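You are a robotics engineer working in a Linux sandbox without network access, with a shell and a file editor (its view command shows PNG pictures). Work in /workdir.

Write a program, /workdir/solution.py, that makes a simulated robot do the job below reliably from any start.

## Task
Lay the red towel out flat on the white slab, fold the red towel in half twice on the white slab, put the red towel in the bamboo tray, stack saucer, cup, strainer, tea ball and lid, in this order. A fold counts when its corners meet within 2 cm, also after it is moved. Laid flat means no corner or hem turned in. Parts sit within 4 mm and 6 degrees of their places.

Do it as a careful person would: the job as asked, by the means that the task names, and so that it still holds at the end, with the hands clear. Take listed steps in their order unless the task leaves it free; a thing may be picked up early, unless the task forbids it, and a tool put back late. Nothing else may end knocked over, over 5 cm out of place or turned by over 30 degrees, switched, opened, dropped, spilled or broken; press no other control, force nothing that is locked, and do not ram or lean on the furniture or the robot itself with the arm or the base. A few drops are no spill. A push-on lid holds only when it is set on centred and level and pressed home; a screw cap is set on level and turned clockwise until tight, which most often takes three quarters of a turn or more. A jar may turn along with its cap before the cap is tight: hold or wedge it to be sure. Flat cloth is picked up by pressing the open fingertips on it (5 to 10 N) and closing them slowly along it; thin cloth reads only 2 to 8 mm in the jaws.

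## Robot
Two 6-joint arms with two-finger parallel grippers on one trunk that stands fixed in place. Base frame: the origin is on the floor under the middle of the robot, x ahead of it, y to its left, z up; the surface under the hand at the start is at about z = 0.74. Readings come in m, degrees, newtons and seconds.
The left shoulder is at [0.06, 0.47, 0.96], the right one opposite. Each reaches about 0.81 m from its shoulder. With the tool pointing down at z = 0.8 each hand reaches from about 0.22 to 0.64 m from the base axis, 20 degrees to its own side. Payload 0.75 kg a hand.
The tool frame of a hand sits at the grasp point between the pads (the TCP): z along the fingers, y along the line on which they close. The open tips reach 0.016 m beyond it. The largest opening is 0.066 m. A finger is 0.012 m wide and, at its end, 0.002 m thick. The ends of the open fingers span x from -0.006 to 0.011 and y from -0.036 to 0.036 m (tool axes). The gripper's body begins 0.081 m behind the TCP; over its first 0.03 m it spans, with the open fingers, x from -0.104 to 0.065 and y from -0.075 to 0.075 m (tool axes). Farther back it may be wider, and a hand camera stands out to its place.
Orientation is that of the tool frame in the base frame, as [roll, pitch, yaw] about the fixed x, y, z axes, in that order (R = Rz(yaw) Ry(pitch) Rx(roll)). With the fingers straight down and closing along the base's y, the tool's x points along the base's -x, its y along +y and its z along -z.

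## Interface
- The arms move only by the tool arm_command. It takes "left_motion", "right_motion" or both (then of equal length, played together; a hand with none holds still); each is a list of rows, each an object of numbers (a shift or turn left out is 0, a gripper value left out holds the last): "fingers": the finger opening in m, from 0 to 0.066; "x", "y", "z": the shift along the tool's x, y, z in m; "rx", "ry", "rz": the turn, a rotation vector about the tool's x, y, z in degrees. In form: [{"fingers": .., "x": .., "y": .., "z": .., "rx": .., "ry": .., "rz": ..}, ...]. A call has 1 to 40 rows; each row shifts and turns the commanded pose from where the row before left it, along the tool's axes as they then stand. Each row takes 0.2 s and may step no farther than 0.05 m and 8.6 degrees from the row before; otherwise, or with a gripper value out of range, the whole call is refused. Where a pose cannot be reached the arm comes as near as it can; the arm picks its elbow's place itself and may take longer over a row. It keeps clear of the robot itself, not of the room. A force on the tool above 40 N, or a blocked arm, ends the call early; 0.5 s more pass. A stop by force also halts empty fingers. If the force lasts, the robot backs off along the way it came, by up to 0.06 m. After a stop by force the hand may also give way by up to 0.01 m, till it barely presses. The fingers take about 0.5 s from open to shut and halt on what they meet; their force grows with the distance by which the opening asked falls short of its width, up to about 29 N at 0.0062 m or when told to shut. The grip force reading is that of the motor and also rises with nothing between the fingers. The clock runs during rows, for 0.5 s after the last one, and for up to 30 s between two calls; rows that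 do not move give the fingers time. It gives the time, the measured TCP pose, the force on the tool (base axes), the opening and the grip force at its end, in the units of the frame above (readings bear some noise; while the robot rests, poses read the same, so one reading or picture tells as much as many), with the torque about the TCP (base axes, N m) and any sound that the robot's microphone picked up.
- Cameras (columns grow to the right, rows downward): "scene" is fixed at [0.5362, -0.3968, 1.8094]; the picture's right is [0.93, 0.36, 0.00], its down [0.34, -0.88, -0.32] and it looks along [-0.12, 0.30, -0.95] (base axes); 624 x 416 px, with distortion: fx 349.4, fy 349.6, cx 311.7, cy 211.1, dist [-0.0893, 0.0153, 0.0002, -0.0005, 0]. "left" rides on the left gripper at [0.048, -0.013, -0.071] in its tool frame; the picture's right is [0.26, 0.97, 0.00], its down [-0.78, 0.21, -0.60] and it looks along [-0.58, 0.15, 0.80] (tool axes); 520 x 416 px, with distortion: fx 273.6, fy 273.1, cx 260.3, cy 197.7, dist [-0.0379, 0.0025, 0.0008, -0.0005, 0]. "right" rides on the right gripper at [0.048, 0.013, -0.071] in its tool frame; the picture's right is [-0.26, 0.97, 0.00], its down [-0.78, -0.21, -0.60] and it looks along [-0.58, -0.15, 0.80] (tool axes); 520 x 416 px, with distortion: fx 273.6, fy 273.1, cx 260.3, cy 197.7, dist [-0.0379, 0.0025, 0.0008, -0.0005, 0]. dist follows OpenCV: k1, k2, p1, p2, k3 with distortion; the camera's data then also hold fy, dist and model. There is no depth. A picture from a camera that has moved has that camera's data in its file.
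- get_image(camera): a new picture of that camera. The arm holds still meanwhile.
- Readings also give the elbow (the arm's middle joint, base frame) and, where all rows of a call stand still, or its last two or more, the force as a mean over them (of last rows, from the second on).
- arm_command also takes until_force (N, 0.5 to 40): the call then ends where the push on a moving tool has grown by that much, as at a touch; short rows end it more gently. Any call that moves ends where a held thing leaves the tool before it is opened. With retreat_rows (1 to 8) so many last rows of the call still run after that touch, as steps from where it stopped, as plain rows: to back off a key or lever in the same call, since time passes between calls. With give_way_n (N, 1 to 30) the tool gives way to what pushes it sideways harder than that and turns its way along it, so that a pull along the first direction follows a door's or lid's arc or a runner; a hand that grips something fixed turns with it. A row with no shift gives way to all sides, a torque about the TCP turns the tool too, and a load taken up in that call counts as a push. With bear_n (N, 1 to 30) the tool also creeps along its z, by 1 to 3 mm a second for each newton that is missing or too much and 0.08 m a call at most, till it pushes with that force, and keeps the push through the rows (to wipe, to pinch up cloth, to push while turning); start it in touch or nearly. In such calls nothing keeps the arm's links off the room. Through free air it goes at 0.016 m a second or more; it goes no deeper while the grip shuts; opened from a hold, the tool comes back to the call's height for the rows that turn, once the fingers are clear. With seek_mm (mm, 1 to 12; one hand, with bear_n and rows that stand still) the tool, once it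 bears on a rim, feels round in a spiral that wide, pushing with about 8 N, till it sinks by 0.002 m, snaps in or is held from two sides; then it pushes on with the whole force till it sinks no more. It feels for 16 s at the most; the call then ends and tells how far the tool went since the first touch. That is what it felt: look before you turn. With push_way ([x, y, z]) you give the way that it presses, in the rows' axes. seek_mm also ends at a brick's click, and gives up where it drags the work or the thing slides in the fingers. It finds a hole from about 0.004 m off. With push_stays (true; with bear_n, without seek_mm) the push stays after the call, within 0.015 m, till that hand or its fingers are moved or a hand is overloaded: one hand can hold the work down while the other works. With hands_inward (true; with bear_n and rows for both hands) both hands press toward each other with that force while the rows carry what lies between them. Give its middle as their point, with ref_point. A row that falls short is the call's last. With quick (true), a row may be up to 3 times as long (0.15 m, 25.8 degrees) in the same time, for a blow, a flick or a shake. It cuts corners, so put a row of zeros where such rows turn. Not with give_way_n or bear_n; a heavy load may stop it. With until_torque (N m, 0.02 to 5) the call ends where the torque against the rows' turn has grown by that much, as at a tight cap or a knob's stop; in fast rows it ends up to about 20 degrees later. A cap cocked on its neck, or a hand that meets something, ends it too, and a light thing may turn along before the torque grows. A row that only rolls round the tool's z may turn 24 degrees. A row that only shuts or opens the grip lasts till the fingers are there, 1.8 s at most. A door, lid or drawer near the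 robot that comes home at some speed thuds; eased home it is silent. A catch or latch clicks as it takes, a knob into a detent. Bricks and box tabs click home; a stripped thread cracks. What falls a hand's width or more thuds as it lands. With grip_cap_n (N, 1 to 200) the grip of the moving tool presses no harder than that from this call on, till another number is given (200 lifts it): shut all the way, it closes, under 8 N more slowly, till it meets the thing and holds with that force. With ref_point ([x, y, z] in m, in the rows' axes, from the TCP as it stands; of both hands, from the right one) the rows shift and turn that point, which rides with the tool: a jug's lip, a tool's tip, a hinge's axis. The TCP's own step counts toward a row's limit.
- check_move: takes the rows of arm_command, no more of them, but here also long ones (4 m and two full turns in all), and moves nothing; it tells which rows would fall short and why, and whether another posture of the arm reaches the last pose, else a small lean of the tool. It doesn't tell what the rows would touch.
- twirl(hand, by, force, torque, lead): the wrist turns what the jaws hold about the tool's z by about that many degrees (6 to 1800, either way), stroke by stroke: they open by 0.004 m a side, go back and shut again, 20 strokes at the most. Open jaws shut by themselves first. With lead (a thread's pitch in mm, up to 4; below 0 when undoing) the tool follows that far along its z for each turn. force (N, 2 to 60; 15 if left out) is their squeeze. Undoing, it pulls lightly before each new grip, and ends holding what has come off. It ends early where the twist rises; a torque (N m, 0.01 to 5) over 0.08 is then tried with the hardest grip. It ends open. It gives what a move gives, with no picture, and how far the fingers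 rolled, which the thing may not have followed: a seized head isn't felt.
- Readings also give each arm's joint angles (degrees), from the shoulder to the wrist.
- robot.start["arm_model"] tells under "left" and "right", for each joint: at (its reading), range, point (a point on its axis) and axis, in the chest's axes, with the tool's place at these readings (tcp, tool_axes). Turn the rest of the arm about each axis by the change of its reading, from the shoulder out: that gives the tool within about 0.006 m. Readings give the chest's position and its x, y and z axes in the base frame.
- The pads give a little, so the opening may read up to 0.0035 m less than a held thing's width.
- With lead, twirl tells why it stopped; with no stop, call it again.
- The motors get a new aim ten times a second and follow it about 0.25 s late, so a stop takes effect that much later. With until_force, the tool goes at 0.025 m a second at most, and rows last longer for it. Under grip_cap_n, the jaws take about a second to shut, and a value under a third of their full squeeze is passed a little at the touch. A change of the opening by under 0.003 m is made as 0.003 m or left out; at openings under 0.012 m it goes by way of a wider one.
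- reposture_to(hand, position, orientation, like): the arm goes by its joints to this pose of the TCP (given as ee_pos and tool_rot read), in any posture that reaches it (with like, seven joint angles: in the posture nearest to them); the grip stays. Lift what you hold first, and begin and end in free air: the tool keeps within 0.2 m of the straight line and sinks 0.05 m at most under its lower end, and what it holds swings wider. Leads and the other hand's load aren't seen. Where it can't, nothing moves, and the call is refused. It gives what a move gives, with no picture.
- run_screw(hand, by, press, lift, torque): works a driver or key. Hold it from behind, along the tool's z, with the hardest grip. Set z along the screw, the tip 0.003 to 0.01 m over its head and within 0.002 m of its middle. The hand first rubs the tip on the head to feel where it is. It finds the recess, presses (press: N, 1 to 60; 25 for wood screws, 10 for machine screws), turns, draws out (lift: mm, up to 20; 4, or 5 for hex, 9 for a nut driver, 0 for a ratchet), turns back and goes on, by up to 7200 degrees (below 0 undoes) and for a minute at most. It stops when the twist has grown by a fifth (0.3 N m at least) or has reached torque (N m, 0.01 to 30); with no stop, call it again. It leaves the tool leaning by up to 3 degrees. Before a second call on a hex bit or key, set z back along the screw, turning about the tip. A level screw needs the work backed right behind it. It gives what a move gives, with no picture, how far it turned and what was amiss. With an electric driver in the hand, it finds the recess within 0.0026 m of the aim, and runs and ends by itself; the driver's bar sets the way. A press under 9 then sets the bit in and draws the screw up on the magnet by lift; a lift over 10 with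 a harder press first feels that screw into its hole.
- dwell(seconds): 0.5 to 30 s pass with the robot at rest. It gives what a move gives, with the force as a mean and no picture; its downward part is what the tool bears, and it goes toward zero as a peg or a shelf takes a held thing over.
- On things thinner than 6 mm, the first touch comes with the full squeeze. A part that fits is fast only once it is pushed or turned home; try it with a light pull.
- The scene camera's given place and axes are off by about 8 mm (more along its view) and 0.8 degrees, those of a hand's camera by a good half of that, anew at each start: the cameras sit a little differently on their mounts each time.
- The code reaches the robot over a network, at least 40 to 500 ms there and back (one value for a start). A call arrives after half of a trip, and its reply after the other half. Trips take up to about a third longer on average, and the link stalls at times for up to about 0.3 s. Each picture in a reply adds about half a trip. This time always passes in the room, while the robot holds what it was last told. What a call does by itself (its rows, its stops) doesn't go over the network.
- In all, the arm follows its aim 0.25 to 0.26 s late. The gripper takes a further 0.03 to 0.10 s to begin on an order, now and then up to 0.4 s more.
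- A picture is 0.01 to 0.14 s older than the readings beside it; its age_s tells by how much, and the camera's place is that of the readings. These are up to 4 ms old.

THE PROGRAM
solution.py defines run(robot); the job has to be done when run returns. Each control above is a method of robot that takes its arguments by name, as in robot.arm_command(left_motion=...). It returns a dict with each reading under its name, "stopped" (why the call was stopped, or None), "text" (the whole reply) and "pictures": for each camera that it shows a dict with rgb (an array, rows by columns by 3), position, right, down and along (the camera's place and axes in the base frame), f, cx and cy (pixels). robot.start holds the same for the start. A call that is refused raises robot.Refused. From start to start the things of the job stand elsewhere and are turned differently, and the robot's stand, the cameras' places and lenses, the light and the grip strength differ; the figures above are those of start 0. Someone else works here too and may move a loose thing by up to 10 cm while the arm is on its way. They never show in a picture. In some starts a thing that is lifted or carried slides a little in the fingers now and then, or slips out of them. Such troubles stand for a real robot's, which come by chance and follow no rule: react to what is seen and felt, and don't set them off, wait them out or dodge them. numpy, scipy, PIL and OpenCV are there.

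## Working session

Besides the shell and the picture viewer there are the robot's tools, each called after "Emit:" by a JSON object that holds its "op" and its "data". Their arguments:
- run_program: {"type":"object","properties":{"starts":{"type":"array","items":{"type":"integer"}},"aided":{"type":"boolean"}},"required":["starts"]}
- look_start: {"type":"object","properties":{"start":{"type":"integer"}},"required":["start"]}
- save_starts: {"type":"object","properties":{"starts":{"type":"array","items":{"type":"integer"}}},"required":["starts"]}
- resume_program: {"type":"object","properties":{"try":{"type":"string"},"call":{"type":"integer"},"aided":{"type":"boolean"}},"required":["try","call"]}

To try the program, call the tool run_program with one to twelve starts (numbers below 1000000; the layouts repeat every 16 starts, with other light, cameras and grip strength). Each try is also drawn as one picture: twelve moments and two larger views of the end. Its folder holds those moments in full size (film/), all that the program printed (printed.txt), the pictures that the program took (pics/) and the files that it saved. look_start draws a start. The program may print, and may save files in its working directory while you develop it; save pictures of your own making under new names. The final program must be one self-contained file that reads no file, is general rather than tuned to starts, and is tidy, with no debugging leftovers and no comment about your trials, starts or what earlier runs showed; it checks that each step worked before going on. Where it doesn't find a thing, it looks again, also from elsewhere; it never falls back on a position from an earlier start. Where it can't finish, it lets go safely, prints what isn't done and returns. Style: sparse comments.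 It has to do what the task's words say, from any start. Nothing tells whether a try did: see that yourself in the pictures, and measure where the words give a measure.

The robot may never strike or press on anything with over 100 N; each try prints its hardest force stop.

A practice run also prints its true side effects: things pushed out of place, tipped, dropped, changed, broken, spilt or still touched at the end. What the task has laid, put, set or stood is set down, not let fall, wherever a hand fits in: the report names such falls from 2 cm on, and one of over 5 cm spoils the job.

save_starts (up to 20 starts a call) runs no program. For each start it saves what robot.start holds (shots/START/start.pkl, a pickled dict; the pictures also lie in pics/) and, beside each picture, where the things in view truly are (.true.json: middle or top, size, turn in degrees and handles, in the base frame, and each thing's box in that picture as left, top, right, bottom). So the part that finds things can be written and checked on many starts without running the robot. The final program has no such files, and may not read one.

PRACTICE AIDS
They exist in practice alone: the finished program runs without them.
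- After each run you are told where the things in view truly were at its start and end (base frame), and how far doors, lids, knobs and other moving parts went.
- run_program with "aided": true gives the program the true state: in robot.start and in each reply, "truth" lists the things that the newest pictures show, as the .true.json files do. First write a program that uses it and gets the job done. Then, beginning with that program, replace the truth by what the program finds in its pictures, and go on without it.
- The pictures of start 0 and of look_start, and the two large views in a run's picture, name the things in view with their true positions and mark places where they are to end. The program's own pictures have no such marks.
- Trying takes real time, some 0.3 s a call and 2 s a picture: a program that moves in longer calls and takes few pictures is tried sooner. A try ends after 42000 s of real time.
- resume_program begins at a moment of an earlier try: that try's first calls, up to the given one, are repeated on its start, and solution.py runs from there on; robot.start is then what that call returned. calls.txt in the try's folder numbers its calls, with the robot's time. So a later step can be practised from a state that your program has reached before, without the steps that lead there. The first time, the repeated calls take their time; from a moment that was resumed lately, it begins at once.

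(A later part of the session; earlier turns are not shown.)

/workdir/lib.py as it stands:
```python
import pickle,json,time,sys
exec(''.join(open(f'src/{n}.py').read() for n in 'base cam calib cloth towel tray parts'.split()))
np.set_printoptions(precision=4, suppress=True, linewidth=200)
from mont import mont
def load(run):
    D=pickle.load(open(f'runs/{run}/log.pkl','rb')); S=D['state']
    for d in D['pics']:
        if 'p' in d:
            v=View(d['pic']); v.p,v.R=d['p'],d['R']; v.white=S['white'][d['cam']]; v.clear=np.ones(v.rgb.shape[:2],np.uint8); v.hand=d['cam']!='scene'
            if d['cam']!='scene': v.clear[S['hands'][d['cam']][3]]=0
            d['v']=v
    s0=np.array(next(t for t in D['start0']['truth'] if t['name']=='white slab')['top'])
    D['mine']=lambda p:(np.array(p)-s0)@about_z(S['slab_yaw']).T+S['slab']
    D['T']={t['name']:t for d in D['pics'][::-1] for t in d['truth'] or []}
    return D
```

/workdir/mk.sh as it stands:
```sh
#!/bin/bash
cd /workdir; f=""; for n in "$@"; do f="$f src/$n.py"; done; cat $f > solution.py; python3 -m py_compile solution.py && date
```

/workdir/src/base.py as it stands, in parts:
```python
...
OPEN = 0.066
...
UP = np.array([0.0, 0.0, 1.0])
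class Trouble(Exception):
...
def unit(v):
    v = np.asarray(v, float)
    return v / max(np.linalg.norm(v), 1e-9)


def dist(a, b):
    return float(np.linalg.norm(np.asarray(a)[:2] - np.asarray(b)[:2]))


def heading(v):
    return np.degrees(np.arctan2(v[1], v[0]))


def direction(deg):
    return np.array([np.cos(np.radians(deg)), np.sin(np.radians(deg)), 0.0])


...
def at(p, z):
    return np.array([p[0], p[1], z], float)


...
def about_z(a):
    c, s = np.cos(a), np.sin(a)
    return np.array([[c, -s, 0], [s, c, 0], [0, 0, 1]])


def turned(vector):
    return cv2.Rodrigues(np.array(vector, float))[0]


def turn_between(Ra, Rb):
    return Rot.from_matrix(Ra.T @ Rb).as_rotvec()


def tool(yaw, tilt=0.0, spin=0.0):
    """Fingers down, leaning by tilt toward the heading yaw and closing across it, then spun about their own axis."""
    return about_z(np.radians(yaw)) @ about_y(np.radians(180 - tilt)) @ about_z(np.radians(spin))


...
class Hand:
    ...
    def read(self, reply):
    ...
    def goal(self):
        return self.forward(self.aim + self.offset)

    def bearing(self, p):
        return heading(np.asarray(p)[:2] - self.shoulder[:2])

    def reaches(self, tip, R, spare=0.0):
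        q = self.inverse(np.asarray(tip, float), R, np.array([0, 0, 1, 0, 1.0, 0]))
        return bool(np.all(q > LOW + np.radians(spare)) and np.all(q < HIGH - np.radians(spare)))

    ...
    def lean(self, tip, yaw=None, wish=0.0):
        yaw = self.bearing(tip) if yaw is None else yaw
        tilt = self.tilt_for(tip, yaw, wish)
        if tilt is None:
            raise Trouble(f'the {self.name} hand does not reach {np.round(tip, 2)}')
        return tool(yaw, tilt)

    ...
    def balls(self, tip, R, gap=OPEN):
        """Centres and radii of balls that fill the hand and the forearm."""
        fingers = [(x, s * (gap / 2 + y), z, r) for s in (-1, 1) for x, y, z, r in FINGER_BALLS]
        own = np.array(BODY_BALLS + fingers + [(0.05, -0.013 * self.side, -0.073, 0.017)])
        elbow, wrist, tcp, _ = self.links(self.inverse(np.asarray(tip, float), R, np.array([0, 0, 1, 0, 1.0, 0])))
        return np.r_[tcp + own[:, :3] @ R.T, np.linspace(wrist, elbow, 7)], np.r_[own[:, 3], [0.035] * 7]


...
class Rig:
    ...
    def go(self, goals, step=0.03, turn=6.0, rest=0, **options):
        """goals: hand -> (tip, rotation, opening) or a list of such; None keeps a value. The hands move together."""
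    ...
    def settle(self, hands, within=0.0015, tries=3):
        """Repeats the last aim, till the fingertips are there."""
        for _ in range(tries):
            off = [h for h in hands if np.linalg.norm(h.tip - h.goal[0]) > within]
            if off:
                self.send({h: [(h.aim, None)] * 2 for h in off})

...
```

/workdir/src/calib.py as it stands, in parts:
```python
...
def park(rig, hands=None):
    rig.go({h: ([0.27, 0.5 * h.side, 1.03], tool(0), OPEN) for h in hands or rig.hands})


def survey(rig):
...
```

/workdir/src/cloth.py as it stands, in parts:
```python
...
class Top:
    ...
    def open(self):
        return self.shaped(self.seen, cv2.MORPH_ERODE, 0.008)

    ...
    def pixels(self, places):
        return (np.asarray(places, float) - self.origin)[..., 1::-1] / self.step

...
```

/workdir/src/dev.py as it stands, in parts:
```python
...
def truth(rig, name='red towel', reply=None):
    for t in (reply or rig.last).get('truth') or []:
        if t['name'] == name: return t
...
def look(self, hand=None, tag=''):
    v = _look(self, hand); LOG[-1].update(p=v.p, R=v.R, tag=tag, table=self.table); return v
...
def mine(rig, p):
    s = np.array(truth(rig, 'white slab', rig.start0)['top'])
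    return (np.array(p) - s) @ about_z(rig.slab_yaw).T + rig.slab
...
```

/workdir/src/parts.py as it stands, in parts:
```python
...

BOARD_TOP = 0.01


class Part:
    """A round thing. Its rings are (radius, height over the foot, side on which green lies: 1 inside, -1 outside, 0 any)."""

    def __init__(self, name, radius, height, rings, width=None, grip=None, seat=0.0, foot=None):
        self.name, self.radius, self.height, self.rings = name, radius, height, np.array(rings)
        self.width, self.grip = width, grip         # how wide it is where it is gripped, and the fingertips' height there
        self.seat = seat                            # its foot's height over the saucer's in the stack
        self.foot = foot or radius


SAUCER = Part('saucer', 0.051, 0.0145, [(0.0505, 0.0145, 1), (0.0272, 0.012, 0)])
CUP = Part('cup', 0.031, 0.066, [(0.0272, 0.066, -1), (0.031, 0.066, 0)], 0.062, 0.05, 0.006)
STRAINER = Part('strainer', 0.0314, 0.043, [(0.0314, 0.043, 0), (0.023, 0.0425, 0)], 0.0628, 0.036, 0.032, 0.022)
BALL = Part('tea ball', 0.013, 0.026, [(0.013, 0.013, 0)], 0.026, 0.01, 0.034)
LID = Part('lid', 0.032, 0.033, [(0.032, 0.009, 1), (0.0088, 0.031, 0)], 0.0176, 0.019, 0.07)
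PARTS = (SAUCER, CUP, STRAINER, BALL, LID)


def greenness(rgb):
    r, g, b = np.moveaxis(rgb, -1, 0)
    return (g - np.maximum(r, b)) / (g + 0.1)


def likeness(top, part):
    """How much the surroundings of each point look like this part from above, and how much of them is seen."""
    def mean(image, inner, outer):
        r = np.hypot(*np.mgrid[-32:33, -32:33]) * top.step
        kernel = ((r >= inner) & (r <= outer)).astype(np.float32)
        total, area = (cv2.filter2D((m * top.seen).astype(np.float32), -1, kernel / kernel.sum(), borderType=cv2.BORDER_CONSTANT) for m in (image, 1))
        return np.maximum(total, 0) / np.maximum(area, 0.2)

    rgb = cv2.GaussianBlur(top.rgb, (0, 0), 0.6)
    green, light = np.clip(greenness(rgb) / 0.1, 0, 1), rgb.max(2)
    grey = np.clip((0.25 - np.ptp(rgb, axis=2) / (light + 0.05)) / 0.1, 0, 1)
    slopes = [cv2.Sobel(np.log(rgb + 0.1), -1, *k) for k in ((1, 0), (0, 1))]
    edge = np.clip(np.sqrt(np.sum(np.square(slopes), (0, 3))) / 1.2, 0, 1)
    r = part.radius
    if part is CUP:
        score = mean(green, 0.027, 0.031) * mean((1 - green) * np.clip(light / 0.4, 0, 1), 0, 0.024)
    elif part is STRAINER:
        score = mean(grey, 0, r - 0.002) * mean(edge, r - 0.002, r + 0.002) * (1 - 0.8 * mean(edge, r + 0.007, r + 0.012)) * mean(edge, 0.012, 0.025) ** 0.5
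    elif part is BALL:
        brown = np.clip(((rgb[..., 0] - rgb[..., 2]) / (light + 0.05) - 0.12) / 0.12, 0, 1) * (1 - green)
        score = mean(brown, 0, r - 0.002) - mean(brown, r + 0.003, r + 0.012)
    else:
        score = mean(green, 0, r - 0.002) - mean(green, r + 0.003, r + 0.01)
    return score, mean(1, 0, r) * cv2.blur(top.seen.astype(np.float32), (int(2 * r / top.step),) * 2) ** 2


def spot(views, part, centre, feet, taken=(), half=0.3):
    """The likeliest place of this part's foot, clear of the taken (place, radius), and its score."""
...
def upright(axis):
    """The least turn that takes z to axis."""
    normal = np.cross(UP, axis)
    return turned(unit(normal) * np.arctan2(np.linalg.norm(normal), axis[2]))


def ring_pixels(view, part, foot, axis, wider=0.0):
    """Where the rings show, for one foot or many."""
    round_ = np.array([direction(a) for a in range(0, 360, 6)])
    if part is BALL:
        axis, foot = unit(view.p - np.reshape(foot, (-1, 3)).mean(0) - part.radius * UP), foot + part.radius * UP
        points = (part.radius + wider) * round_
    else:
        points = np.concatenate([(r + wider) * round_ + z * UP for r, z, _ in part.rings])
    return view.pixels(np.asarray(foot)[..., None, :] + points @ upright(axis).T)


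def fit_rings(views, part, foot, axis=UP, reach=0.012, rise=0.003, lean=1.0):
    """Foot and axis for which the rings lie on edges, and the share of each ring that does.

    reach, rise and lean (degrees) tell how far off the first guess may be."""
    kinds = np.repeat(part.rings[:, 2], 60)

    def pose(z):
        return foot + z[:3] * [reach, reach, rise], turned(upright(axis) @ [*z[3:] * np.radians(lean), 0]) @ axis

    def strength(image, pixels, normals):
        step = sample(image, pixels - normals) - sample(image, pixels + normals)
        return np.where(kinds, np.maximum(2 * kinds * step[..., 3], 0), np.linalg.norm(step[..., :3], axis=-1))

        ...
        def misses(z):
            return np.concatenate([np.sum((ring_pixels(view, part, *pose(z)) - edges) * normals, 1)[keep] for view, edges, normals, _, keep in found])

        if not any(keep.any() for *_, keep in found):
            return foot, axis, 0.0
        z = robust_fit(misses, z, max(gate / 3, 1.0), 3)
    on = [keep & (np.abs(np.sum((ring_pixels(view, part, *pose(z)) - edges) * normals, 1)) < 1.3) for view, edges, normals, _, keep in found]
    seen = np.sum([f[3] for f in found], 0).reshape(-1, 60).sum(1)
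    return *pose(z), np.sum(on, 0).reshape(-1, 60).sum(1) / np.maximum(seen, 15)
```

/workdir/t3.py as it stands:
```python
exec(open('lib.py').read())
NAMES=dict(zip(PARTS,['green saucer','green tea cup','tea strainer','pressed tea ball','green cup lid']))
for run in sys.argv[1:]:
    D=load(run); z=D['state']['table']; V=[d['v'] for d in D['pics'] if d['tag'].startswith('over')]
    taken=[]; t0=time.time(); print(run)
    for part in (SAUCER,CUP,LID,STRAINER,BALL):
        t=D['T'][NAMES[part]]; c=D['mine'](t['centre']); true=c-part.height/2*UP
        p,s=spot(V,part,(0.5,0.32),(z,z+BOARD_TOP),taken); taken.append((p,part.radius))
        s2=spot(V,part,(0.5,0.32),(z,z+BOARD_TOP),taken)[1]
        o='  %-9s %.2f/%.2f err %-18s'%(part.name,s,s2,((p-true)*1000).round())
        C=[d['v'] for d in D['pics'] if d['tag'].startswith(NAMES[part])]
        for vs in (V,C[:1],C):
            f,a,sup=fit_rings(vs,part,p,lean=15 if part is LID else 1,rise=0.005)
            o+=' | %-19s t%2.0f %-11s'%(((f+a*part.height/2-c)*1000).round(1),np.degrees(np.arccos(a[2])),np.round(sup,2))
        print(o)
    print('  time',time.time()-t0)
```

View /workdir/v/m.png

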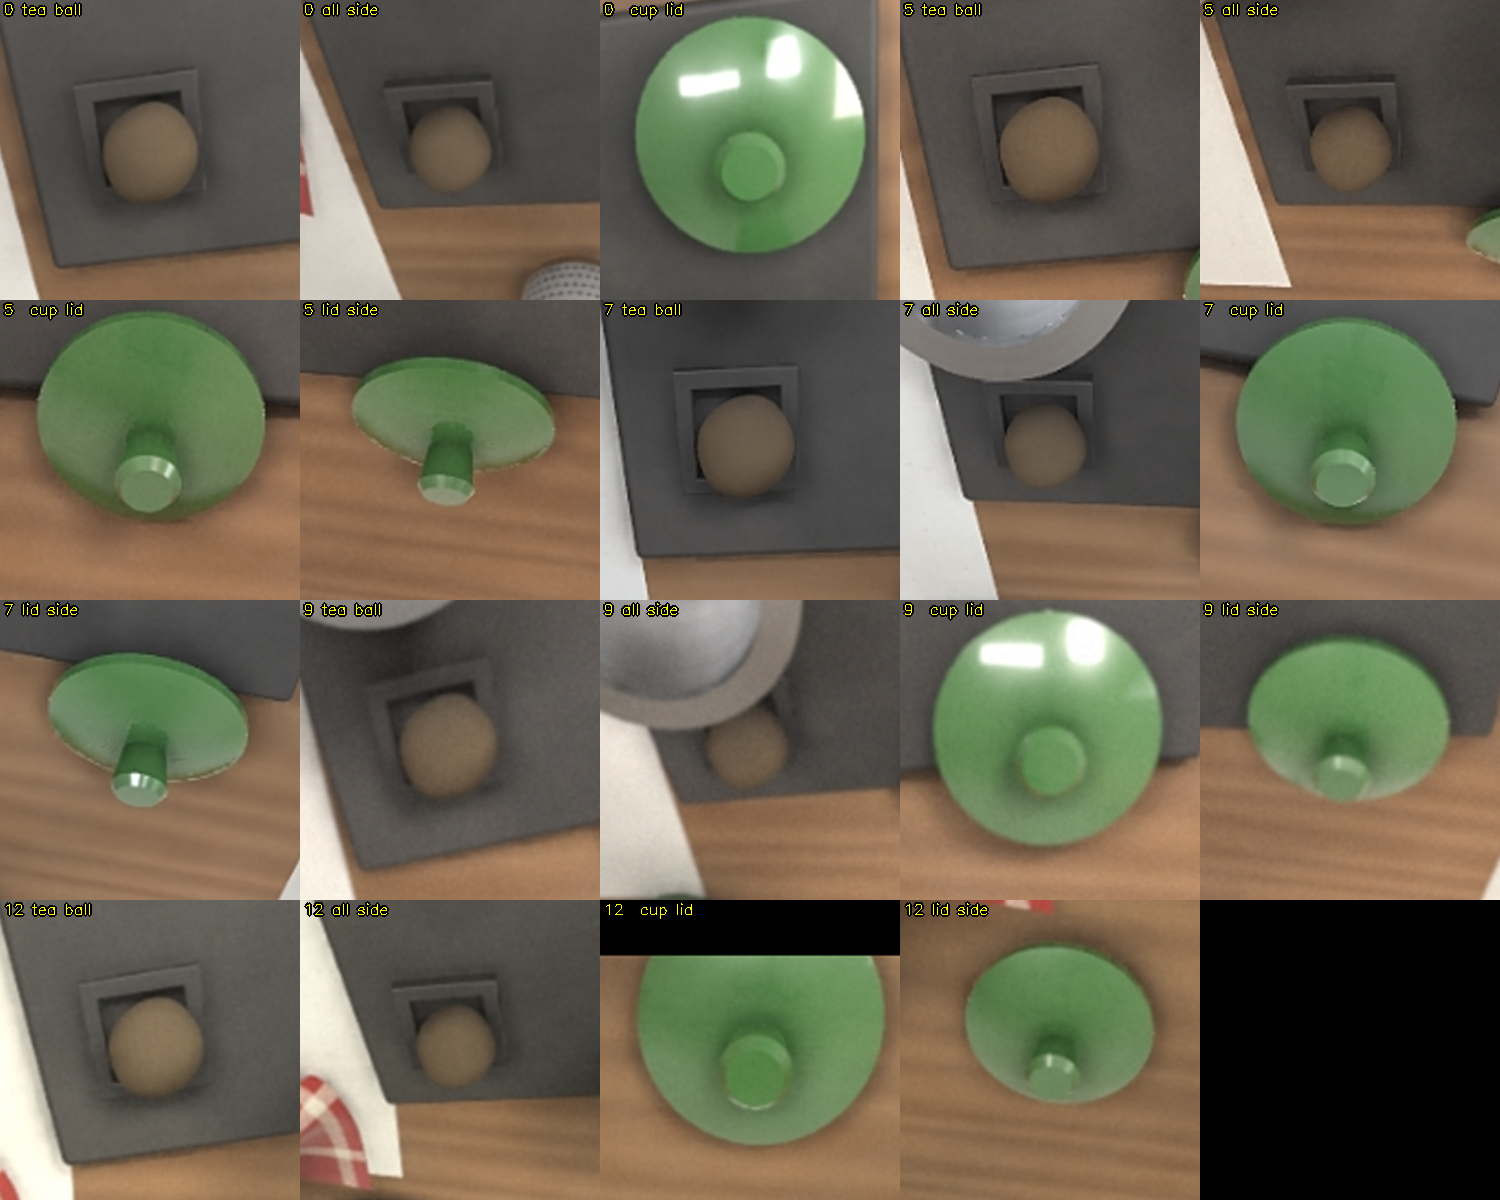

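```bash
cd /workdir && python3 - <<'E'
s=open('src/parts.py').read()
s=s.replace('''"""A round thing. Its rings are (radius, height over the foot, side on which green lies: 1 inside, -1 outside, 0 any)."""''','''"""A round thing. Its rings are (radius, height over the foot, thickness, side on which green lies: 1 inside, -1 outside, 0 any)."""''')
s=s.replace("[(0.0505, 0.0145, 1), (0.0272, 0.012, 0)]","[(0.0505, 0.0145, 0.003, 1), (0.0272, 0.012, 0, 0)]")
s=s.replace("[(0.0272, 0.066, -1), (0.031, 0.066, 0)]","[(0.0272, 0.066, 0, -1), (0.031, 0.066, 0, 0)]")
s=s.replace("[(0.0314, 0.043, 0), (0.023, 0.0425, 0)]","[(0.0312, 0.043, 0.002, 0), (0.023, 0.043, 0, 0)]")
s=s.replace("[(0.013, 0.013, 0)]","[(0.0127, 0.013, 0, 0)]")
s=s.replace("[(0.032, 0.009, 1), (0.0088, 0.031, 0)]","[(0.0317, 0.01, 0.003, 1), (0.008, 0.031, 0, 0)]")
s=s.replace("kinds = np.repeat(part.rings[:, 2], 60)","kinds = np.repeat(part.rings[:, 3], 60)")
old=s[s.index("    round_ = np.array"):s.index("def fit_rings")]
new='''    toward = view.p - np.reshape(foot, (-1, 3)).mean(0)
    if part is BALL:
        return view.pixels((foot + part.radius * UP)[..., None, :] + (part.rings[0, 0] + wider) * ROUND @ upright(unit(toward - part.radius * UP)).T)
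    out = ROUND @ upright(axis).T
    points = [(r + wider) * out + (z - thick * (out @ toward > r))[:, None] * axis for r, z, thick, _ in part.rings]
    return view.pixels(foot[..., None, :] + np.concatenate(points))


'''
s=s.replace(old,new)
s=s.replace("BOARD_TOP = 0.01\n","BOARD_TOP = 0.01\nROUND = np.array([direction(a) for a in range(0, 360, 6)])\n")
s=s.replace("""        score = mean(brown, 0, r - 0.002) - mean(brown, r + 0.003, r + 0.012)""","""        score = mean(brown, 0, r - 0.002) * mean(edge, r - 0.002, r + 0.002) ** 0.5 * (1 - mean(np.clip(light / 0.8, 0, 1), r + 0.003, r + 0.012)) \\
            * (1 - 0.7 * mean(brown, r + 0.003, r + 0.012))""")
s+='''

def measure(views, part, guess, table, reach=0.012):
    """Foot, axis and support of a part that stands near guess on the table or the board, or leans on the board's edge."""
    starts = [(at(guess, table + z), UP, 0.0015, 1.0) for z in (0, BOARD_TOP)]
    if part is LID:
        starts += [(at(guess, table + 0.008), turned(0.35 * direction(a)) @ UP, 0.005, 8.0) for a in range(0, 360, 60)]
    fits = [fit_rings(views, part, foot, axis, reach, rise, lean) for foot, axis, rise, lean in starts]
    return max(fits, key=lambda fit: fit[2] + 0.04 * (fit[1][2] > 0.995))
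'''
s=s.replace("""    return *pose(z), np.sum(on, 0).reshape(-1, 60).sum(1) / np.maximum(seen, 15)""","""    return *pose(z), float(np.average(np.sum(on, 0).reshape(-1, 60).sum(1) / np.maximum(seen, 15), weights=[2, 1][:len(seen)]))""")
s=s.replace("and the share of each ring that does.","and the share of them that does.")
open('src/parts.py','w').write(s)
s=open('t3.py').read()
s=s.replace("fit_rings(vs,part,p,lean=15 if part is LID else 1,rise=0.005)","measure(vs,part,p,z)").replace("%-11s","%-4s")
open('t3.py','w').write(s)
E
python3 t3.py 062_start{0,3,5,7,9,12}
```

```text
062_start0
  saucer    0.89/0.44 err [-1.  1.  0.]      | [ 0.7  0.1 -2. ]    t 1 0.83 | [ 0.3 -0.1 -0.9]    t 2 0.92 | [ 0.4 -0.1 -0.6]    t 1 0.9 
  cup       0.74/0.31 err [ 0. -1.  0.]      | [-0.5 -0.6 -1. ]    t 1 0.86 | [ 0.1 -0.2  1.2]    t 0 0.97 | [ 0.5 -0.1  0.4]    t 0 0.88
  lid       0.88/0.05 err [ 2. -1.  0.]      | [-0.1  0.4  2.1]    t 1 0.69 | [-0.7  0.2  4.8]    t 3 0.92 | [-0.7  0.2  4.8]    t 3 0.92
  strainer  0.53/0.22 err [-1.  0.  0.]      | [-0.8 -0.4  1.1]    t 0 0.95 | [-0.1 -0.8  2. ]    t 0 0.92 | [ 0.1 -0.4  0.9]    t 1 0.86
  tea ball  0.41/0.09 err [-2.  2.  1.]      | [ 1.  -0.2 -4.2]    t 0 0.74 | [0.1 0.1 1.8]       t 0 0.88 | [ 1.1 -0.1 -2. ]    t 0 0.87
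  time 7.526837587356567
062_start3
  saucer    0.65/0.42 err [2. 3. 0.]         | [ 1.2  0.1 -2.4]    t 1 0.65 | [ 0.3 -0.3 -0.7]    t 2 0.88 | [-0.  -0.3  0.7]    t 1 0.85
  cup       0.74/0.22 err [-0. -1.  0.]      | [-1.2 -0.6 -0.6]    t 1 0.87 | [-1.3 -0.2  1. ]    t 0 0.98 | [-1.2 -0.1  0.9]    t 0 0.94
  lid       0.95/0.07 err [-2.  0.  0.]      | [-2.6  0.8  2.8]    t 2 0.89 | [-0.9  2.5  2.3]    t 2 0.92 | [-0.1  1.6  0.1]    t 2 0.7 
  strainer  0.47/0.26 err [-1. -0.  0.]      | [-0.4  0.   1.4]    t 2 0.9  | [-1.2  0.2  2.4]    t 1 0.92 | [-0.6  0.3  1.6]    t 1 0.92
  tea ball  0.42/0.21 err [ 0. -1.  1.]      | [-0.8 -0.7  3.7]    t 0 0.68 | [-1.   0.1  1.5]    t 0 0.92 | [-0.9  0.1  1. ]    t 0 0.87
  time 7.864886045455933
062_start5
  saucer    0.84/0.40 err [-1.  3.  0.]      | [ 0.1  2.3 -0.6]    t 0 0.81 | [ 0.6  0.2 -1.6]    t 1 0.94 | [ 0.7  0.2 -2.2]    t 1 0.9 
  cup       0.74/0.30 err [-2.  0.  0.]      | [-2.   0.1 -1.5]    t 2 0.9  | [-0.8 -0.   0.9]    t 0 0.99 | [ 0.  -0.1 -0.4]    t 1 0.91
  lid       0.72/0.10 err [-1.  1. -7.]      | [-2.6  0.3 -0.2]    t20 0.79 | [-1.1  0.1  3.3]    t22 0.83 | [-0.4  0.2 -1.9]    t20 0.69
  strainer  0.58/0.23 err [-2.  0.  0.]      | [-1.3  0.8 -0.1]    t 0 0.88 | [-0.9  0.3  1.8]    t 1 0.87 | [-0.2 -0.1 -0.1]    t 1 0.86
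  tea ball  0.42/0.13 err [-2.  1.  1.]      | [-1.3  0.4  2.6]    t 0 0.68 | [-0.4 -0.2  1.4]    t 0 0.95 | [ 0.3 -0.3 -1.5]    t 0 0.86
  time 7.452754974365234
062_start7
  saucer    0.96/0.34 err [-3.  1.  0.]      | [-0.5 -0.4 -1.4]    t 0 0.9  | [-0.3 -1.2 -0.8]    t 1 1.0  | [ 0.3 -1.2 -2. ]    t 0 0.96
  cup       0.68/0.22 err [-0. -1.  0.]      | [-0.2 -0.8  0.2]    t 1 0.96 | [-0.5 -1.1  0.8]    t 1 0.97 | [-0.5 -1.1  0.8]    t 1 0.97
  lid       0.86/0.14 err [-2. -0. -6.]      | [-1.4 -1.1 -0. ]    t16 0.95 | [-0.6 -1.4  3. ]    t18 0.85 | [-0.6 -1.4  1. ]    t16 0.71
  strainer  0.52/0.23 err [-0. -1.  0.]      | [-0.3 -0.8  0.6]    t 1 0.89 | [-0.4 -0.9  1. ]    t 1 0.91 | [-0.3 -0.9  0.7]    t 1 0.88
  tea ball  0.41/0.14 err [-1. -1.  1.]      | [-0.8 -1.4 -2.5]    t 0 0.77 | [-1.4 -1.2  0.6]    t 0 0.93 | [-1.4 -1.3  0.3]    t 0 0.87
  time 7.648578882217407
062_start9
  saucer    0.89/0.46 err [2. 2. 0.]         | [ 1.1 -0.4 -4.3]    t 1 0.69 | [ 0.4 -1.3  0.7]    t 1 0.88 | [ 0.4 -1.3  0.7]    t 1 0.88
  cup       0.32/0.22 err [-6.  4.  0.]      | [-1.1 -1.9 -2.9]    t 1 0.51 | [-1.6 -1.1  0.5]    t 2 0.9  | [ 0.8 -0.9 -3.7]    t 1 0.54
  lid       0.93/0.22 err [-5.  0.  0.]      | [-1.8  0.8 -0.8]    t 3 0.77 | [-2.1 -0.6  2.7]    t 2 0.92 | [-1.6 -0.7  0.7]    t 2 0.69
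  strainer  0.48/0.23 err [-1.  1.  0.]      | [ 0.2  1.3 -0.6]    t 2 0.86 | [-0.3 -0.9  0.9]    t 1 0.81 | [-0.4 -0.9  0.4]    t 1 0.79
  tea ball  0.29/0.12 err [-1.  1.  1.]      | [ 1.3 -0.  -6.5]    t 0 0.71 | [-1.1 -0.5  0.1]    t 0 0.8  | [-0.5 -0.7 -2.2]    t 0 0.67
  time 7.448353290557861
062_start12
  saucer    0.88/0.42 err [3. 1. 0.]         | [ 1.8  0.6 -1.9]    t 0 0.79 | [ 0.8  0.6 -0.9]    t 1 0.83 | [ 0.8  0.6 -0.9]    t 1 0.83
  cup       0.62/0.24 err [-2. -0.  0.]      | [-1.1  0.5 -4.1]    t 3 0.75 | [-0.9  1.3 -0.5]    t 1 0.99 | [-0.5  1.6 -1.8]    t 1 0.92
  lid       0.94/0.09 err [-3.  1.  0.]      | [-1.1  1.4 -0. ]    t 2 0.87 | [-2.5  2.   1.5]    t 2 0.95 | [-1.4  2.3 -0. ]    t 3 0.82
  strainer  0.54/0.23 err [-1.  1.  0.]      | [ 0.1  0.8 -0.2]    t 0 0.95 | [-0.1  1.5  0. ]    t 0 0.89 | [ 0.1  1.3 -0.3]    t 1 0.91
  tea ball  0.42/0.13 err [-1.  2.  1.]      | [ 1.2  1.4 -5.5]    t 0 0.72 | [-0.6  1.5 -0.5]    t 0 0.9  | [-0.4  1.6 -1.5]    t 0 0.9 
  time 7.5575714111328125
```

```bash
cd /workdir && python3 - <<'E'
s=open('src/parts.py').read()
old=s[s.index("class Part:"):s.index("def greenness")]
new='''class Part:
    """A round thing. Its rings are (radius, height over the foot, thickness, side on which green lies: 1 inside, -1 outside, 0 any).

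    grip is (width, height, how far the fingertips go past it, force); seat is the foot's height over that of the part it stands in."""

    def __init__(self, name, radius, height, rings, grip=None, base=None, seat=0.0):
        self.name, self.radius, self.height, self.rings = name, radius, height, np.array(rings)
        self.grip, self.base, self.seat = grip, base, seat
        self.foot, self.axis = None, UP


def tea_set():
    saucer = Part('saucer', 0.051, 0.0145, [(0.0504, 0.0145, 0.003, 1), (0.0272, 0.012, 0, 0)])
    cup = Part('cup', 0.031, 0.066, [(0.0273, 0.066, 0, -1), (0.031, 0.066, 0, 0)], (0.062, 0.06, 0.012, 22), saucer, 0.006)
    strainer = Part('strainer', 0.0314, 0.043, [(0.0314, 0.043, 0.002, 0), (0.0231, 0.043, 0, 0)], (0.0628, 0.042, 0.006, 12), cup, 0.025)
    ball = Part('tea ball', 0.013, 0.026, [(0.0127, 0.0125, 0, 0)], (0.026, 0.0125, 0.003, 6), strainer, 0.002)
    lid = Part('lid', 0.032, 0.033, [(0.0322, 0.01, 0.003, 1), (0.0083, 0.031, 0, 0)], (0.017, 0.024, 0.007, 22), strainer, 0.036)
    return saucer, cup, strainer, ball, lid


PARTS = SAUCER, CUP, STRAINER, BALL, LID = tea_set()


'''
s=s.replace(old,new)
old=s[s.index("def measure("):]
new='''def measure(views, part, guess, table, reach=0.012):
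    """Foot, axis and support of a part near guess: level on the table, the board or at the height of guess, or leaning on something."""
    levels = {round(z, 3): z for z in (guess[2], table, table + BOARD_TOP)}
    fits = [fit_rings(views, part, at(guess, z), UP, reach, 0.0004, 0.4) for z in levels.values() if abs(z - guess[2]) < 0.02]
    if part is not BALL and (part is LID or max(fit[2] for fit in fits) < 0.8):
        axes = [UP] + [turned(0.3 * direction(a)) @ UP for a in range(0, 360, 60)]
        fits += [(*fit[:2], fit[2] - 0.08) for axis in axes for fit in [fit_rings(views, part, guess + 0.003 * UP, axis, reach, 0.005, 8.0)]]
    return max(fits, key=lambda fit: fit[2])
'''
s=s.replace(old,new)
open('src/parts.py','w').write(s)
E
python3 t3.py 062_start{0,3,5,7,9,12} | cut -c1-24,47-125 | grep -v time
cat > src/tea.py <<'E'


# ---------------------------------------------------------------- stacking the tea things

OVERVIEWS = [(0.25, 0.3, 0), (0.42, 0.24, 0), (0.4, 0.42, -30), (0.27, 0.16, 0), (0.5, 0.36, 0), (0.28, 0.44, 0)]
STAND = (0.185, 0.095)      # front of the robot's platform, and its top over the table


def hide(view, points):
    pixels = view.pixels(points)
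    pixels = pixels[pixels[:, 0] > -1e3]
    if len(pixels) > 2:
        cv2.fillConvexPoly(view.clear, cv2.convexHull(pixels.round().astype(np.int32)), 0)


def look_past(rig, h, tag=''):
    """A view with the fingers masked as they stand."""
    view = rig.look(h, tag)
    tip, R = h.pose
    ends = np.array([[(x, y, z) for x in xs for y in (-0.001, thick)] for xs, thick, z in (((-0.007, 0.007), 0.003, 0.001), ((-0.028, 0.024), 0.034, -0.07))])
    view.clear[:] = 1
    for side in (-1, 1):
        hide(view, tip + (np.linspace(*ends, 15).reshape(-1, 3) + [0, h.gap / 2, 0]) * [1, side, 1] @ R.T)
    return view


def room(rig, h, tip, R, gap, but):
    """Least distance from the hand in this pose to the tea things, the table and the robot's platform."""
    centres, radii = h.balls(tip, R, gap)
    gaps = [np.hypot(np.maximum(centres[:, 0] - STAND[0], 0), np.maximum(centres[:, 2] - rig.table - STAND[1], 0)) - radii,
            (centres[:, 2] - radii - rig.table - BOARD_TOP)[radii > 0.012]]
    for part in PARTS:
        if part.foot is not None and part not in but:
            aside = np.linalg.norm(centres[:, :2] - part.foot[:2], axis=1) - part.radius
            gaps.append(np.hypot(np.maximum(aside, 0), np.maximum(centres[:, 2] - part.foot[2] - part.height, 0)) - radii)
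    return float(np.concatenate(gaps).min())


def under(part):
    return [part] + (under(part.base) if part.base else [])


def seat_of(part):
    return part.base.foot + part.seat * UP


def gripping(part, foot, axis, yaw, tilt):
    R = upright(axis) @ tool(yaw, tilt)
    return foot + part.grip[1] * axis + part.grip[2] * R[:, 2], R


def opening(part):
    return min(OPEN, part.grip[0] + 0.02)


def plan_grip(rig, h, part):
    """Yaw and tilt of the grip, and the yaw at the stack, that leave the most room and are nearest to upright."""
    def best_yaw(foot, axis, tilt, but):
        ways = []
        for off in range(-90, 91, 15):
            tip, R = gripping(part, foot, axis, h.bearing(foot) + off, tilt)
            poses = [tip, tip + 0.03 * UP + 0.02 * R[:, 0], tip + 0.06 * UP]
            if all(h.reaches(p, R, 1.5) for p in poses):
                free = min(room(rig, h, p, R, opening(part), but) for p in poses)
                ways.append((min(free, 0.012) + min(free, 0.002) * 4 - 4e-5 * abs(off), h.bearing(foot) + off))
        return max(ways, default=(-1, 0))

    plans = []
    for tilt in range(-10, 50, 3):
        (a, yaw), (b, yaw_there) = best_yaw(part.foot, part.axis, tilt, under(part) if stacked(part, 0.03) else [part]), best_yaw(seat_of(part), UP, tilt, under(part))
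        plans.append((a + b - 2e-4 * abs(tilt), yaw, tilt, yaw_there))
    if max(plans)[0] < 0:
        raise Trouble(f'the {part.name} cannot be gripped where it is')
    print('   plan', np.round(max(plans), 3))
    return max(plans)[1:]


def stacked(part, within=0.003):
    return part.base is not None and dist(part.foot, part.base.foot) < within


def travel(rig, h, tip, R, gap=None, hanging=0.0):
    """Up, across over all the tea things, and down."""
    now, R_now = h.goal
    height = max([p.foot[2] + p.height for p in PARTS if p.foot is not None] + [rig.table + 0.08]) + hanging + 0.035
    if dist(now, tip) < 0.04 and np.linalg.norm(turn_between(R_now, R)) < 0.3:
        return rig.go({h: (tip, R, gap)}, step=0.02, rest=1)
    return rig.go({h: [(at(now, max(now[2], height)), None, gap), (at(tip, max(tip[2], height)), R), (tip,)]}, step=0.025, rest=1)


def search(rig, h, parts, views=3, cover=None):
    """Finds these parts in pictures from above."""
    seen = []
    for x, y, yaw in OVERVIEWS[:views]:
        travel(rig, h, np.array([x, y, rig.table + 0.3]), tool(yaw), OPEN)
        seen.append(rig.look(h, 'over'))
    for part in parts:
        part.foot = None
    for part in sorted(parts, key=[SAUCER, CUP, LID, STRAINER, BALL].index):
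        taken = [(p.foot, p.radius) for p in PARTS if p.foot is not None]
        part.foot, score = spot(seen, part, (0.5, 0.3), (rig.table, rig.table + BOARD_TOP), taken, 0.34)
        part.axis = UP
        print('   spot', part.name, part.foot, round(score, 2))


def inspect(rig, h, part, R=None):
    """A close look at the part where it was last seen. True if it is there, and its pose is then updated."""
    for _ in range(2):
        top = part.foot + max(part.height, 0.045 * (part is BALL and stacked(part, 0.02))) * UP
        R = h.lean(top + 0.05 * UP) if R is None else R
        travel(rig, h, top - (0.14 if part is SAUCER else 0.075) * R[:, 2], R, OPEN)
        view = rig.look(h, 'see ' + part.name)
        foot, axis, support = measure([view], part, part.foot, rig.table)
        print('   see', part.name, foot, 'tilt %.0f support %.2f' % (np.degrees(np.arccos(axis[2])), support), off_truth(rig, part, foot, axis))
        if support > 0.6:
            part.foot, part.axis = foot, axis
            return True
        guess = spot([view], part, part.foot, (rig.table, rig.table + BOARD_TOP, part.foot[2]), (), 0.15)[0]
        if guess is None or dist(guess, part.foot) < 0.005:
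            return False
        part.foot = guess
    return False


def locate(rig, h, part):
    for views in (3, 6):
        if part.foot is not None and inspect(rig, h, part):
            return
        search(rig, h, [part], views)
    if part.foot is None or not inspect(rig, h, part):
        raise Trouble(f'the {part.name} was not found')


def has(h, part):
    return -0.005 < h.gap - part.grip[0] < 0.0025


def pick(rig, h, part):
    """Grips and lifts the part. Gives its foot and axis in the tool's axes, from the fingertips, and the yaw for the stack."""
    yaw, tilt, yaw_there = plan_grip(rig, h, part)
    tip, R = gripping(part, part.foot, part.axis, yaw, tilt)
    before = part.foot
    if not inspect(rig, h, part, R) or dist(part.foot, before) > 0.012:
        return None
    tip, R = gripping(part, part.foot, part.axis, yaw, tilt)
    wide = part.grip[0] > 0.05
    back = 0.02 * wide * unit(R[:, 0] - R[:, 0] @ part.axis * part.axis)
    above = tip + back + (part.height - part.grip[1] + part.grip[2] + 0.012) * part.axis
    rig.go({h: (above, R, opening(part))}, step=0.02)
    rig.settle([h], 0.001)
    foot, axis, support = fit_rings([look_past(rig, h, 'above')], part, part.foot, part.axis, 0.006, 0.0004, 0.4)
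    print('   above', ((foot - part.foot) * 1000).round(1), round(support, 2))
    if support < 0.5:
        return None
    tip = gripping(part, foot, part.axis, yaw, tilt)[0]
    rig.go({h: (tip + back, R)}, step=0.008)
    rig.settle([h], 0.001)
    if wide:
        rig.go({h: (tip, R)}, step=0.006)
        rig.settle([h], 0.0015, 2)
    print('   at grip', ((h.tip - tip) * 1000).round(1))
    rig.go({h: (None, None, 0)}, rest=2, free=False, grip_cap_n=part.grip[3])
    print('   gap', h.gap, rig.last[h.name + '_grip_force'])
    at_grip, R = h.pose
    if has(h, part):
        rig.go({h: (h.goal[0] + 0.05 * UP,)}, step=0.012, rest=1)
    if not has(h, part):
        rig.go({h: [(None, None, opening(part)), (None,), (h.goal[0] + 0.04 * UP,)]}, step=0.012)
        return None
    return R.T @ (foot - at_grip) * [1, 0, 1], R.T @ part.axis, yaw_there


def in_hand(rig, h, part, view, foot, axis):
    tip, R = h.pose
    seen = fit_rings([view], part, tip + R @ foot, R @ axis, 0.005, 0.002, 4.0)
    new = R.T @ (seen[0] - tip), R.T @ seen[1]
    print('   in hand', ((new[0] - foot) * 1000).round(1), np.degrees(new[1] - axis).round(1), round(seen[2], 2), 'gap', h.gap, off_truth(rig, part, *seen[:2]))
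    return (new[0], axis if part is BALL else new[1]) if seen[2] > 0.5 else (foot, axis)


def place(rig, h, part, foot, axis, yaw):
    """Sets the held part on its seat."""
    def holding(target):
        level = upright(h.goal[1] @ axis).T @ h.goal[1]
        R = about_z(np.radians(yaw + 90 - heading(level[:, 1]))) @ level
        return target - R @ foot, R

    base, start = part.base, part.foot
    part.foot = None
    mouth = base.height - part.seat
    hanging = -(h.goal[1] @ foot)[2]
    foot, axis = in_hand(rig, h, part, look_past(rig, h, 'held'), foot, axis)
    travel(rig, h, *holding(seat_of(part) + (mouth + 0.07) * UP), hanging=hanging)
    view = look_past(rig, h, 'over stack')
    foot, axis = in_hand(rig, h, part, view, foot, axis)
    tip, R = h.pose
    hide(view, np.concatenate([tip + R @ (foot + z * axis + (part.radius + 0.001) * ROUND @ upright(axis).T) for z in (0, part.rings[0, 1])]))
    seen, _, support = fit_rings([view], base, base.foot, base.axis, 0.006, 0.0004, 0.4)
    print('   target', ((seen - base.foot) * 1000).round(1), round(support, 2))
    rig.go({h: holding(seat_of(part) + (mouth + 0.008) * UP)}, step=0.015)
    rig.settle([h], 0.0008)
    foot, axis = in_hand(rig, h, part, look_past(rig, h, 'low'), foot, axis)
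    rig.go({h: holding(seat_of(part) + (mouth + 0.005) * UP)})
    rig.settle([h], 0.0008)
    tip, R = holding(seat_of(part))
    print('   at mouth', ((h.tip - tip) * 1000).round(1))
    tip[2] = {BALL: base.foot[2] + base.height - 0.009, STRAINER: base.foot[2] + base.height + 0.001 + 0.006 * abs(R[2, 0])}.get(part, tip[2] - 0.004)
    rig.go({h: (tip, R)}, step=0.005, rest=1, free=False)
    print('   down', ((h.tip - holding(seat_of(part))[0]) * 1000).round(1), h.force)
    look_past(rig, h, 'down')
    rig.go({h: [(None, None, min(OPEN, part.grip[0] + (0.003 if part is BALL else 0.012))), (None,), (None,), (tip + 0.04 * UP,)]}, step=0.008)
    part.foot, part.axis = seat_of(part), UP


def stack(rig):
    h = rig.left
    search(rig, h, PARTS)
    for part in PARTS[1:]:
        print(part.name, rig.last['clock'])
        locate(rig, h, part.base)
        for _ in range(4):
            locate(rig, h, part)
            if stacked(part, 0.012 if part is BALL else 0.003):
                break
            held = pick(rig, h, part)
            if held:
                place(rig, h, part, *held)
        else:
            raise Trouble(f'the {part.name} is not in its place')
E
cat >> src/dev.py <<'E'
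def off_truth(rig, part, foot, axis):
    t = truth(rig, {'saucer': 'green saucer', 'cup': 'green tea cup', 'strainer': 'tea strainer', 'tea ball': 'pressed tea ball', 'lid': 'green cup lid'}[part.name], rig.seen)
    return '' if not t else 'T%s t%d' % (((foot + axis * part.height / 2 - mine(rig, t['centre'])) * 1000).round(1), t['tilt'])
E
cat > src/e35.py <<'E'

def job(rig):
    survey(rig); park(rig, [rig.right])
    try: stack(rig)
    finally: park(rig); rig.look(None, 'end')
E
./mk.sh base cam calib cloth dev parts tea e35
```

```text
062_start0
  saucer    0.89/0.44 er [ 0.4  0.4 -0.5]    t 0 0.79 | [ 0.1 -0.  -0. ]    t 0 0.89 | [ 0.2  0.  -0.2]
  cup       0.74/0.31 er [-0.1 -0.3 -0.6]    t 0 0.82 | [ 0.5 -0.2  0.5]    t 0 0.98 | [ 0.5 -0.1  0.3]
  lid       0.88/0.05 er [-0.1  0.3  0.9]    t 1 0.82 | [0.3 0.2 1. ]       t 1 0.89 | [0.3 0.2 1. ]   
  strainer  0.53/0.22 er [-0.5 -0.4  0.7]    t 0 0.96 | [ 0.4 -0.8  0.8]    t 0 0.91 | [ 0.8 -0.5 -0. ]
  tea ball  0.41/0.09 er [-0.5  0.5  1. ]    t 0 0.74 | [0.3 0.1 1.1]       t 0 0.9  | [0.2 0.1 0.2]   
062_start3
  saucer    0.65/0.42 er [0.7 0.4 0.2]       t 0 0.64 | [ 0.  -0.3  0.5]    t 0 0.83 | [-0.  -0.3  0.8]
  cup       0.74/0.22 er [-1.1 -0.5 -0. ]    t 1 0.85 | [-1.  -0.1  0.5]    t 0 0.99 | [-1.2 -0.1  0.8]
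  lid       0.95/0.07 er [-0.6  0.4  0.9]    t 0 0.88 | [-0.2  2.4  0.6]    t 1 0.88 | [ 1.2  1.  -2.2]
  strainer  0.47/0.26 er [-0.7 -0.   1.3]    t 0 0.9  | [-0.7  0.1  1. ]    t 0 0.92 | [-0.6  0.2  1.2]
  tea ball  0.42/0.21 er [ 0.4 -1.1  1.3]    t 0 0.73 | [-0.9  0.1  1.1]    t 0 0.9  | [-0.9  0.1  1. ]
062_start5
  saucer    0.84/0.40 er [0.  2.5 0. ]       t 0 0.8  | [ 0.4  0.3 -0.3]    t 0 0.88 | [ 0.4  0.3 -1.5]
  cup       0.74/0.30 er [-1.8  0.1 -0.9]    t 1 0.88 | [-0.5  0.   0.4]    t 0 0.98 | [-0.1 -0.  -0.4]
  lid       0.72/0.10 er [-1.9  0.2 -0.9]    t21 0.71 | [-0.4  0.  -0. ]    t22 0.76 | [-0.   0.1 -2.5]
  strainer  0.58/0.23 er [-1.6  1.1  0.5]    t 0 0.84 | [-0.5  0.1  0.7]    t 0 0.87 | [-0.4 -0.  -0.2]
  tea ball  0.42/0.13 er [-0.5  0.3  1.2]    t 0 0.67 | [-0.4 -0.2  1.1]    t 0 0.95 | [-0.3 -0.   0.4]
062_start7
  saucer    0.96/0.34 er [-1.6 -0.1 -0.2]    t 0 0.88 | [-0.6 -1.1  0. ]    t 0 1.0  | [-0.3 -1.1 -1. ]
  cup       0.68/0.22 er [ 0.1 -0.6  0.1]    t 0 0.94 | [-0.1 -1.   0.3]    t 0 0.96 | [-0.1 -1.   0.3]
  lid       0.86/0.14 er [-1.1 -1.1 -0.5]    t17 0.88 | [ 0.  -1.4 -0.3]    t17 0.78 | [ 0.1 -1.4 -0.7]
  strainer  0.52/0.23 er [-0.3 -1.   0.3]    t 0 0.87 | [-0.4 -0.9  0.7]    t 0 0.92 | [-0.3 -1.   0.5]
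  tea ball  0.40/0.14 er [-1.9 -1.3  0.5]    t 0 0.74 | [-1.5 -1.2  0.9]    t 0 0.93 | [-1.5 -1.3  0.7]
062_start9
  saucer    0.89/0.46 er [ 1.4  1.2 -0.7]    t 0 0.63 | [ 0.3 -1.2  0.5]    t 0 0.83 | [ 0.3 -1.2  0.5]
  cup       0.32/0.22 er [ 1.5 -1.1 -5.9]    t 3 0.5  | [ 0.1 -1.  -1.1]    t 1 0.94 | [ 1.1 -1.2 -2.4]
  lid       0.93/0.22 er [-2.6  0.4  0.1]    t 1 0.78 | [-1.4 -0.5  0.3]    t 1 0.94 | [-1.4 -0.7  0.3]
  strainer  0.48/0.23 er [-0.2  1.  -0. ]    t 0 0.83 | [-0.1 -1.1  0.3]    t 0 0.82 | [-0.2 -1.1  0. ]
  tea ball  0.29/0.12 er [ 2.  -0.6 -8.7]    t 0 0.67 | [-1.3 -0.6  0.9]    t 0 0.83 | [-1.3 -0.6  0.3]
062_start12
  saucer    0.88/0.42 er [ 2.1  1.  -0.5]    t 0 0.75 | [ 1.2  0.6 -2.4]    t10 0.84 | [ 1.2  0.6 -2.4]
  cup       0.62/0.24 er [-3.3  1.2 -2.1]    t 5 0.68 | [-0.6  1.4 -0.5]    t 0 0.97 | [-0.4  1.5 -1.5]
  lid       0.94/0.09 er [-1.2  1.3  0.2]    t 0 0.85 | [-2.1  2.   0.4]    t 1 0.89 | [-1.9  2.   0.1]
  strainer  0.54/0.23 er [ 0.   0.6 -0. ]    t 0 0.96 | [-0.3  1.3  0.3]    t 0 0.88 | [-0.1  1.3 -0.3]
  tea ball  0.42/0.13 er [ 2.7  1.5 -8.4]    t 0 0.68 | [-1.   1.5  0.8]    t 0 0.85 | [-1.   1.6 -0. ]
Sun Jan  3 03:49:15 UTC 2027
```

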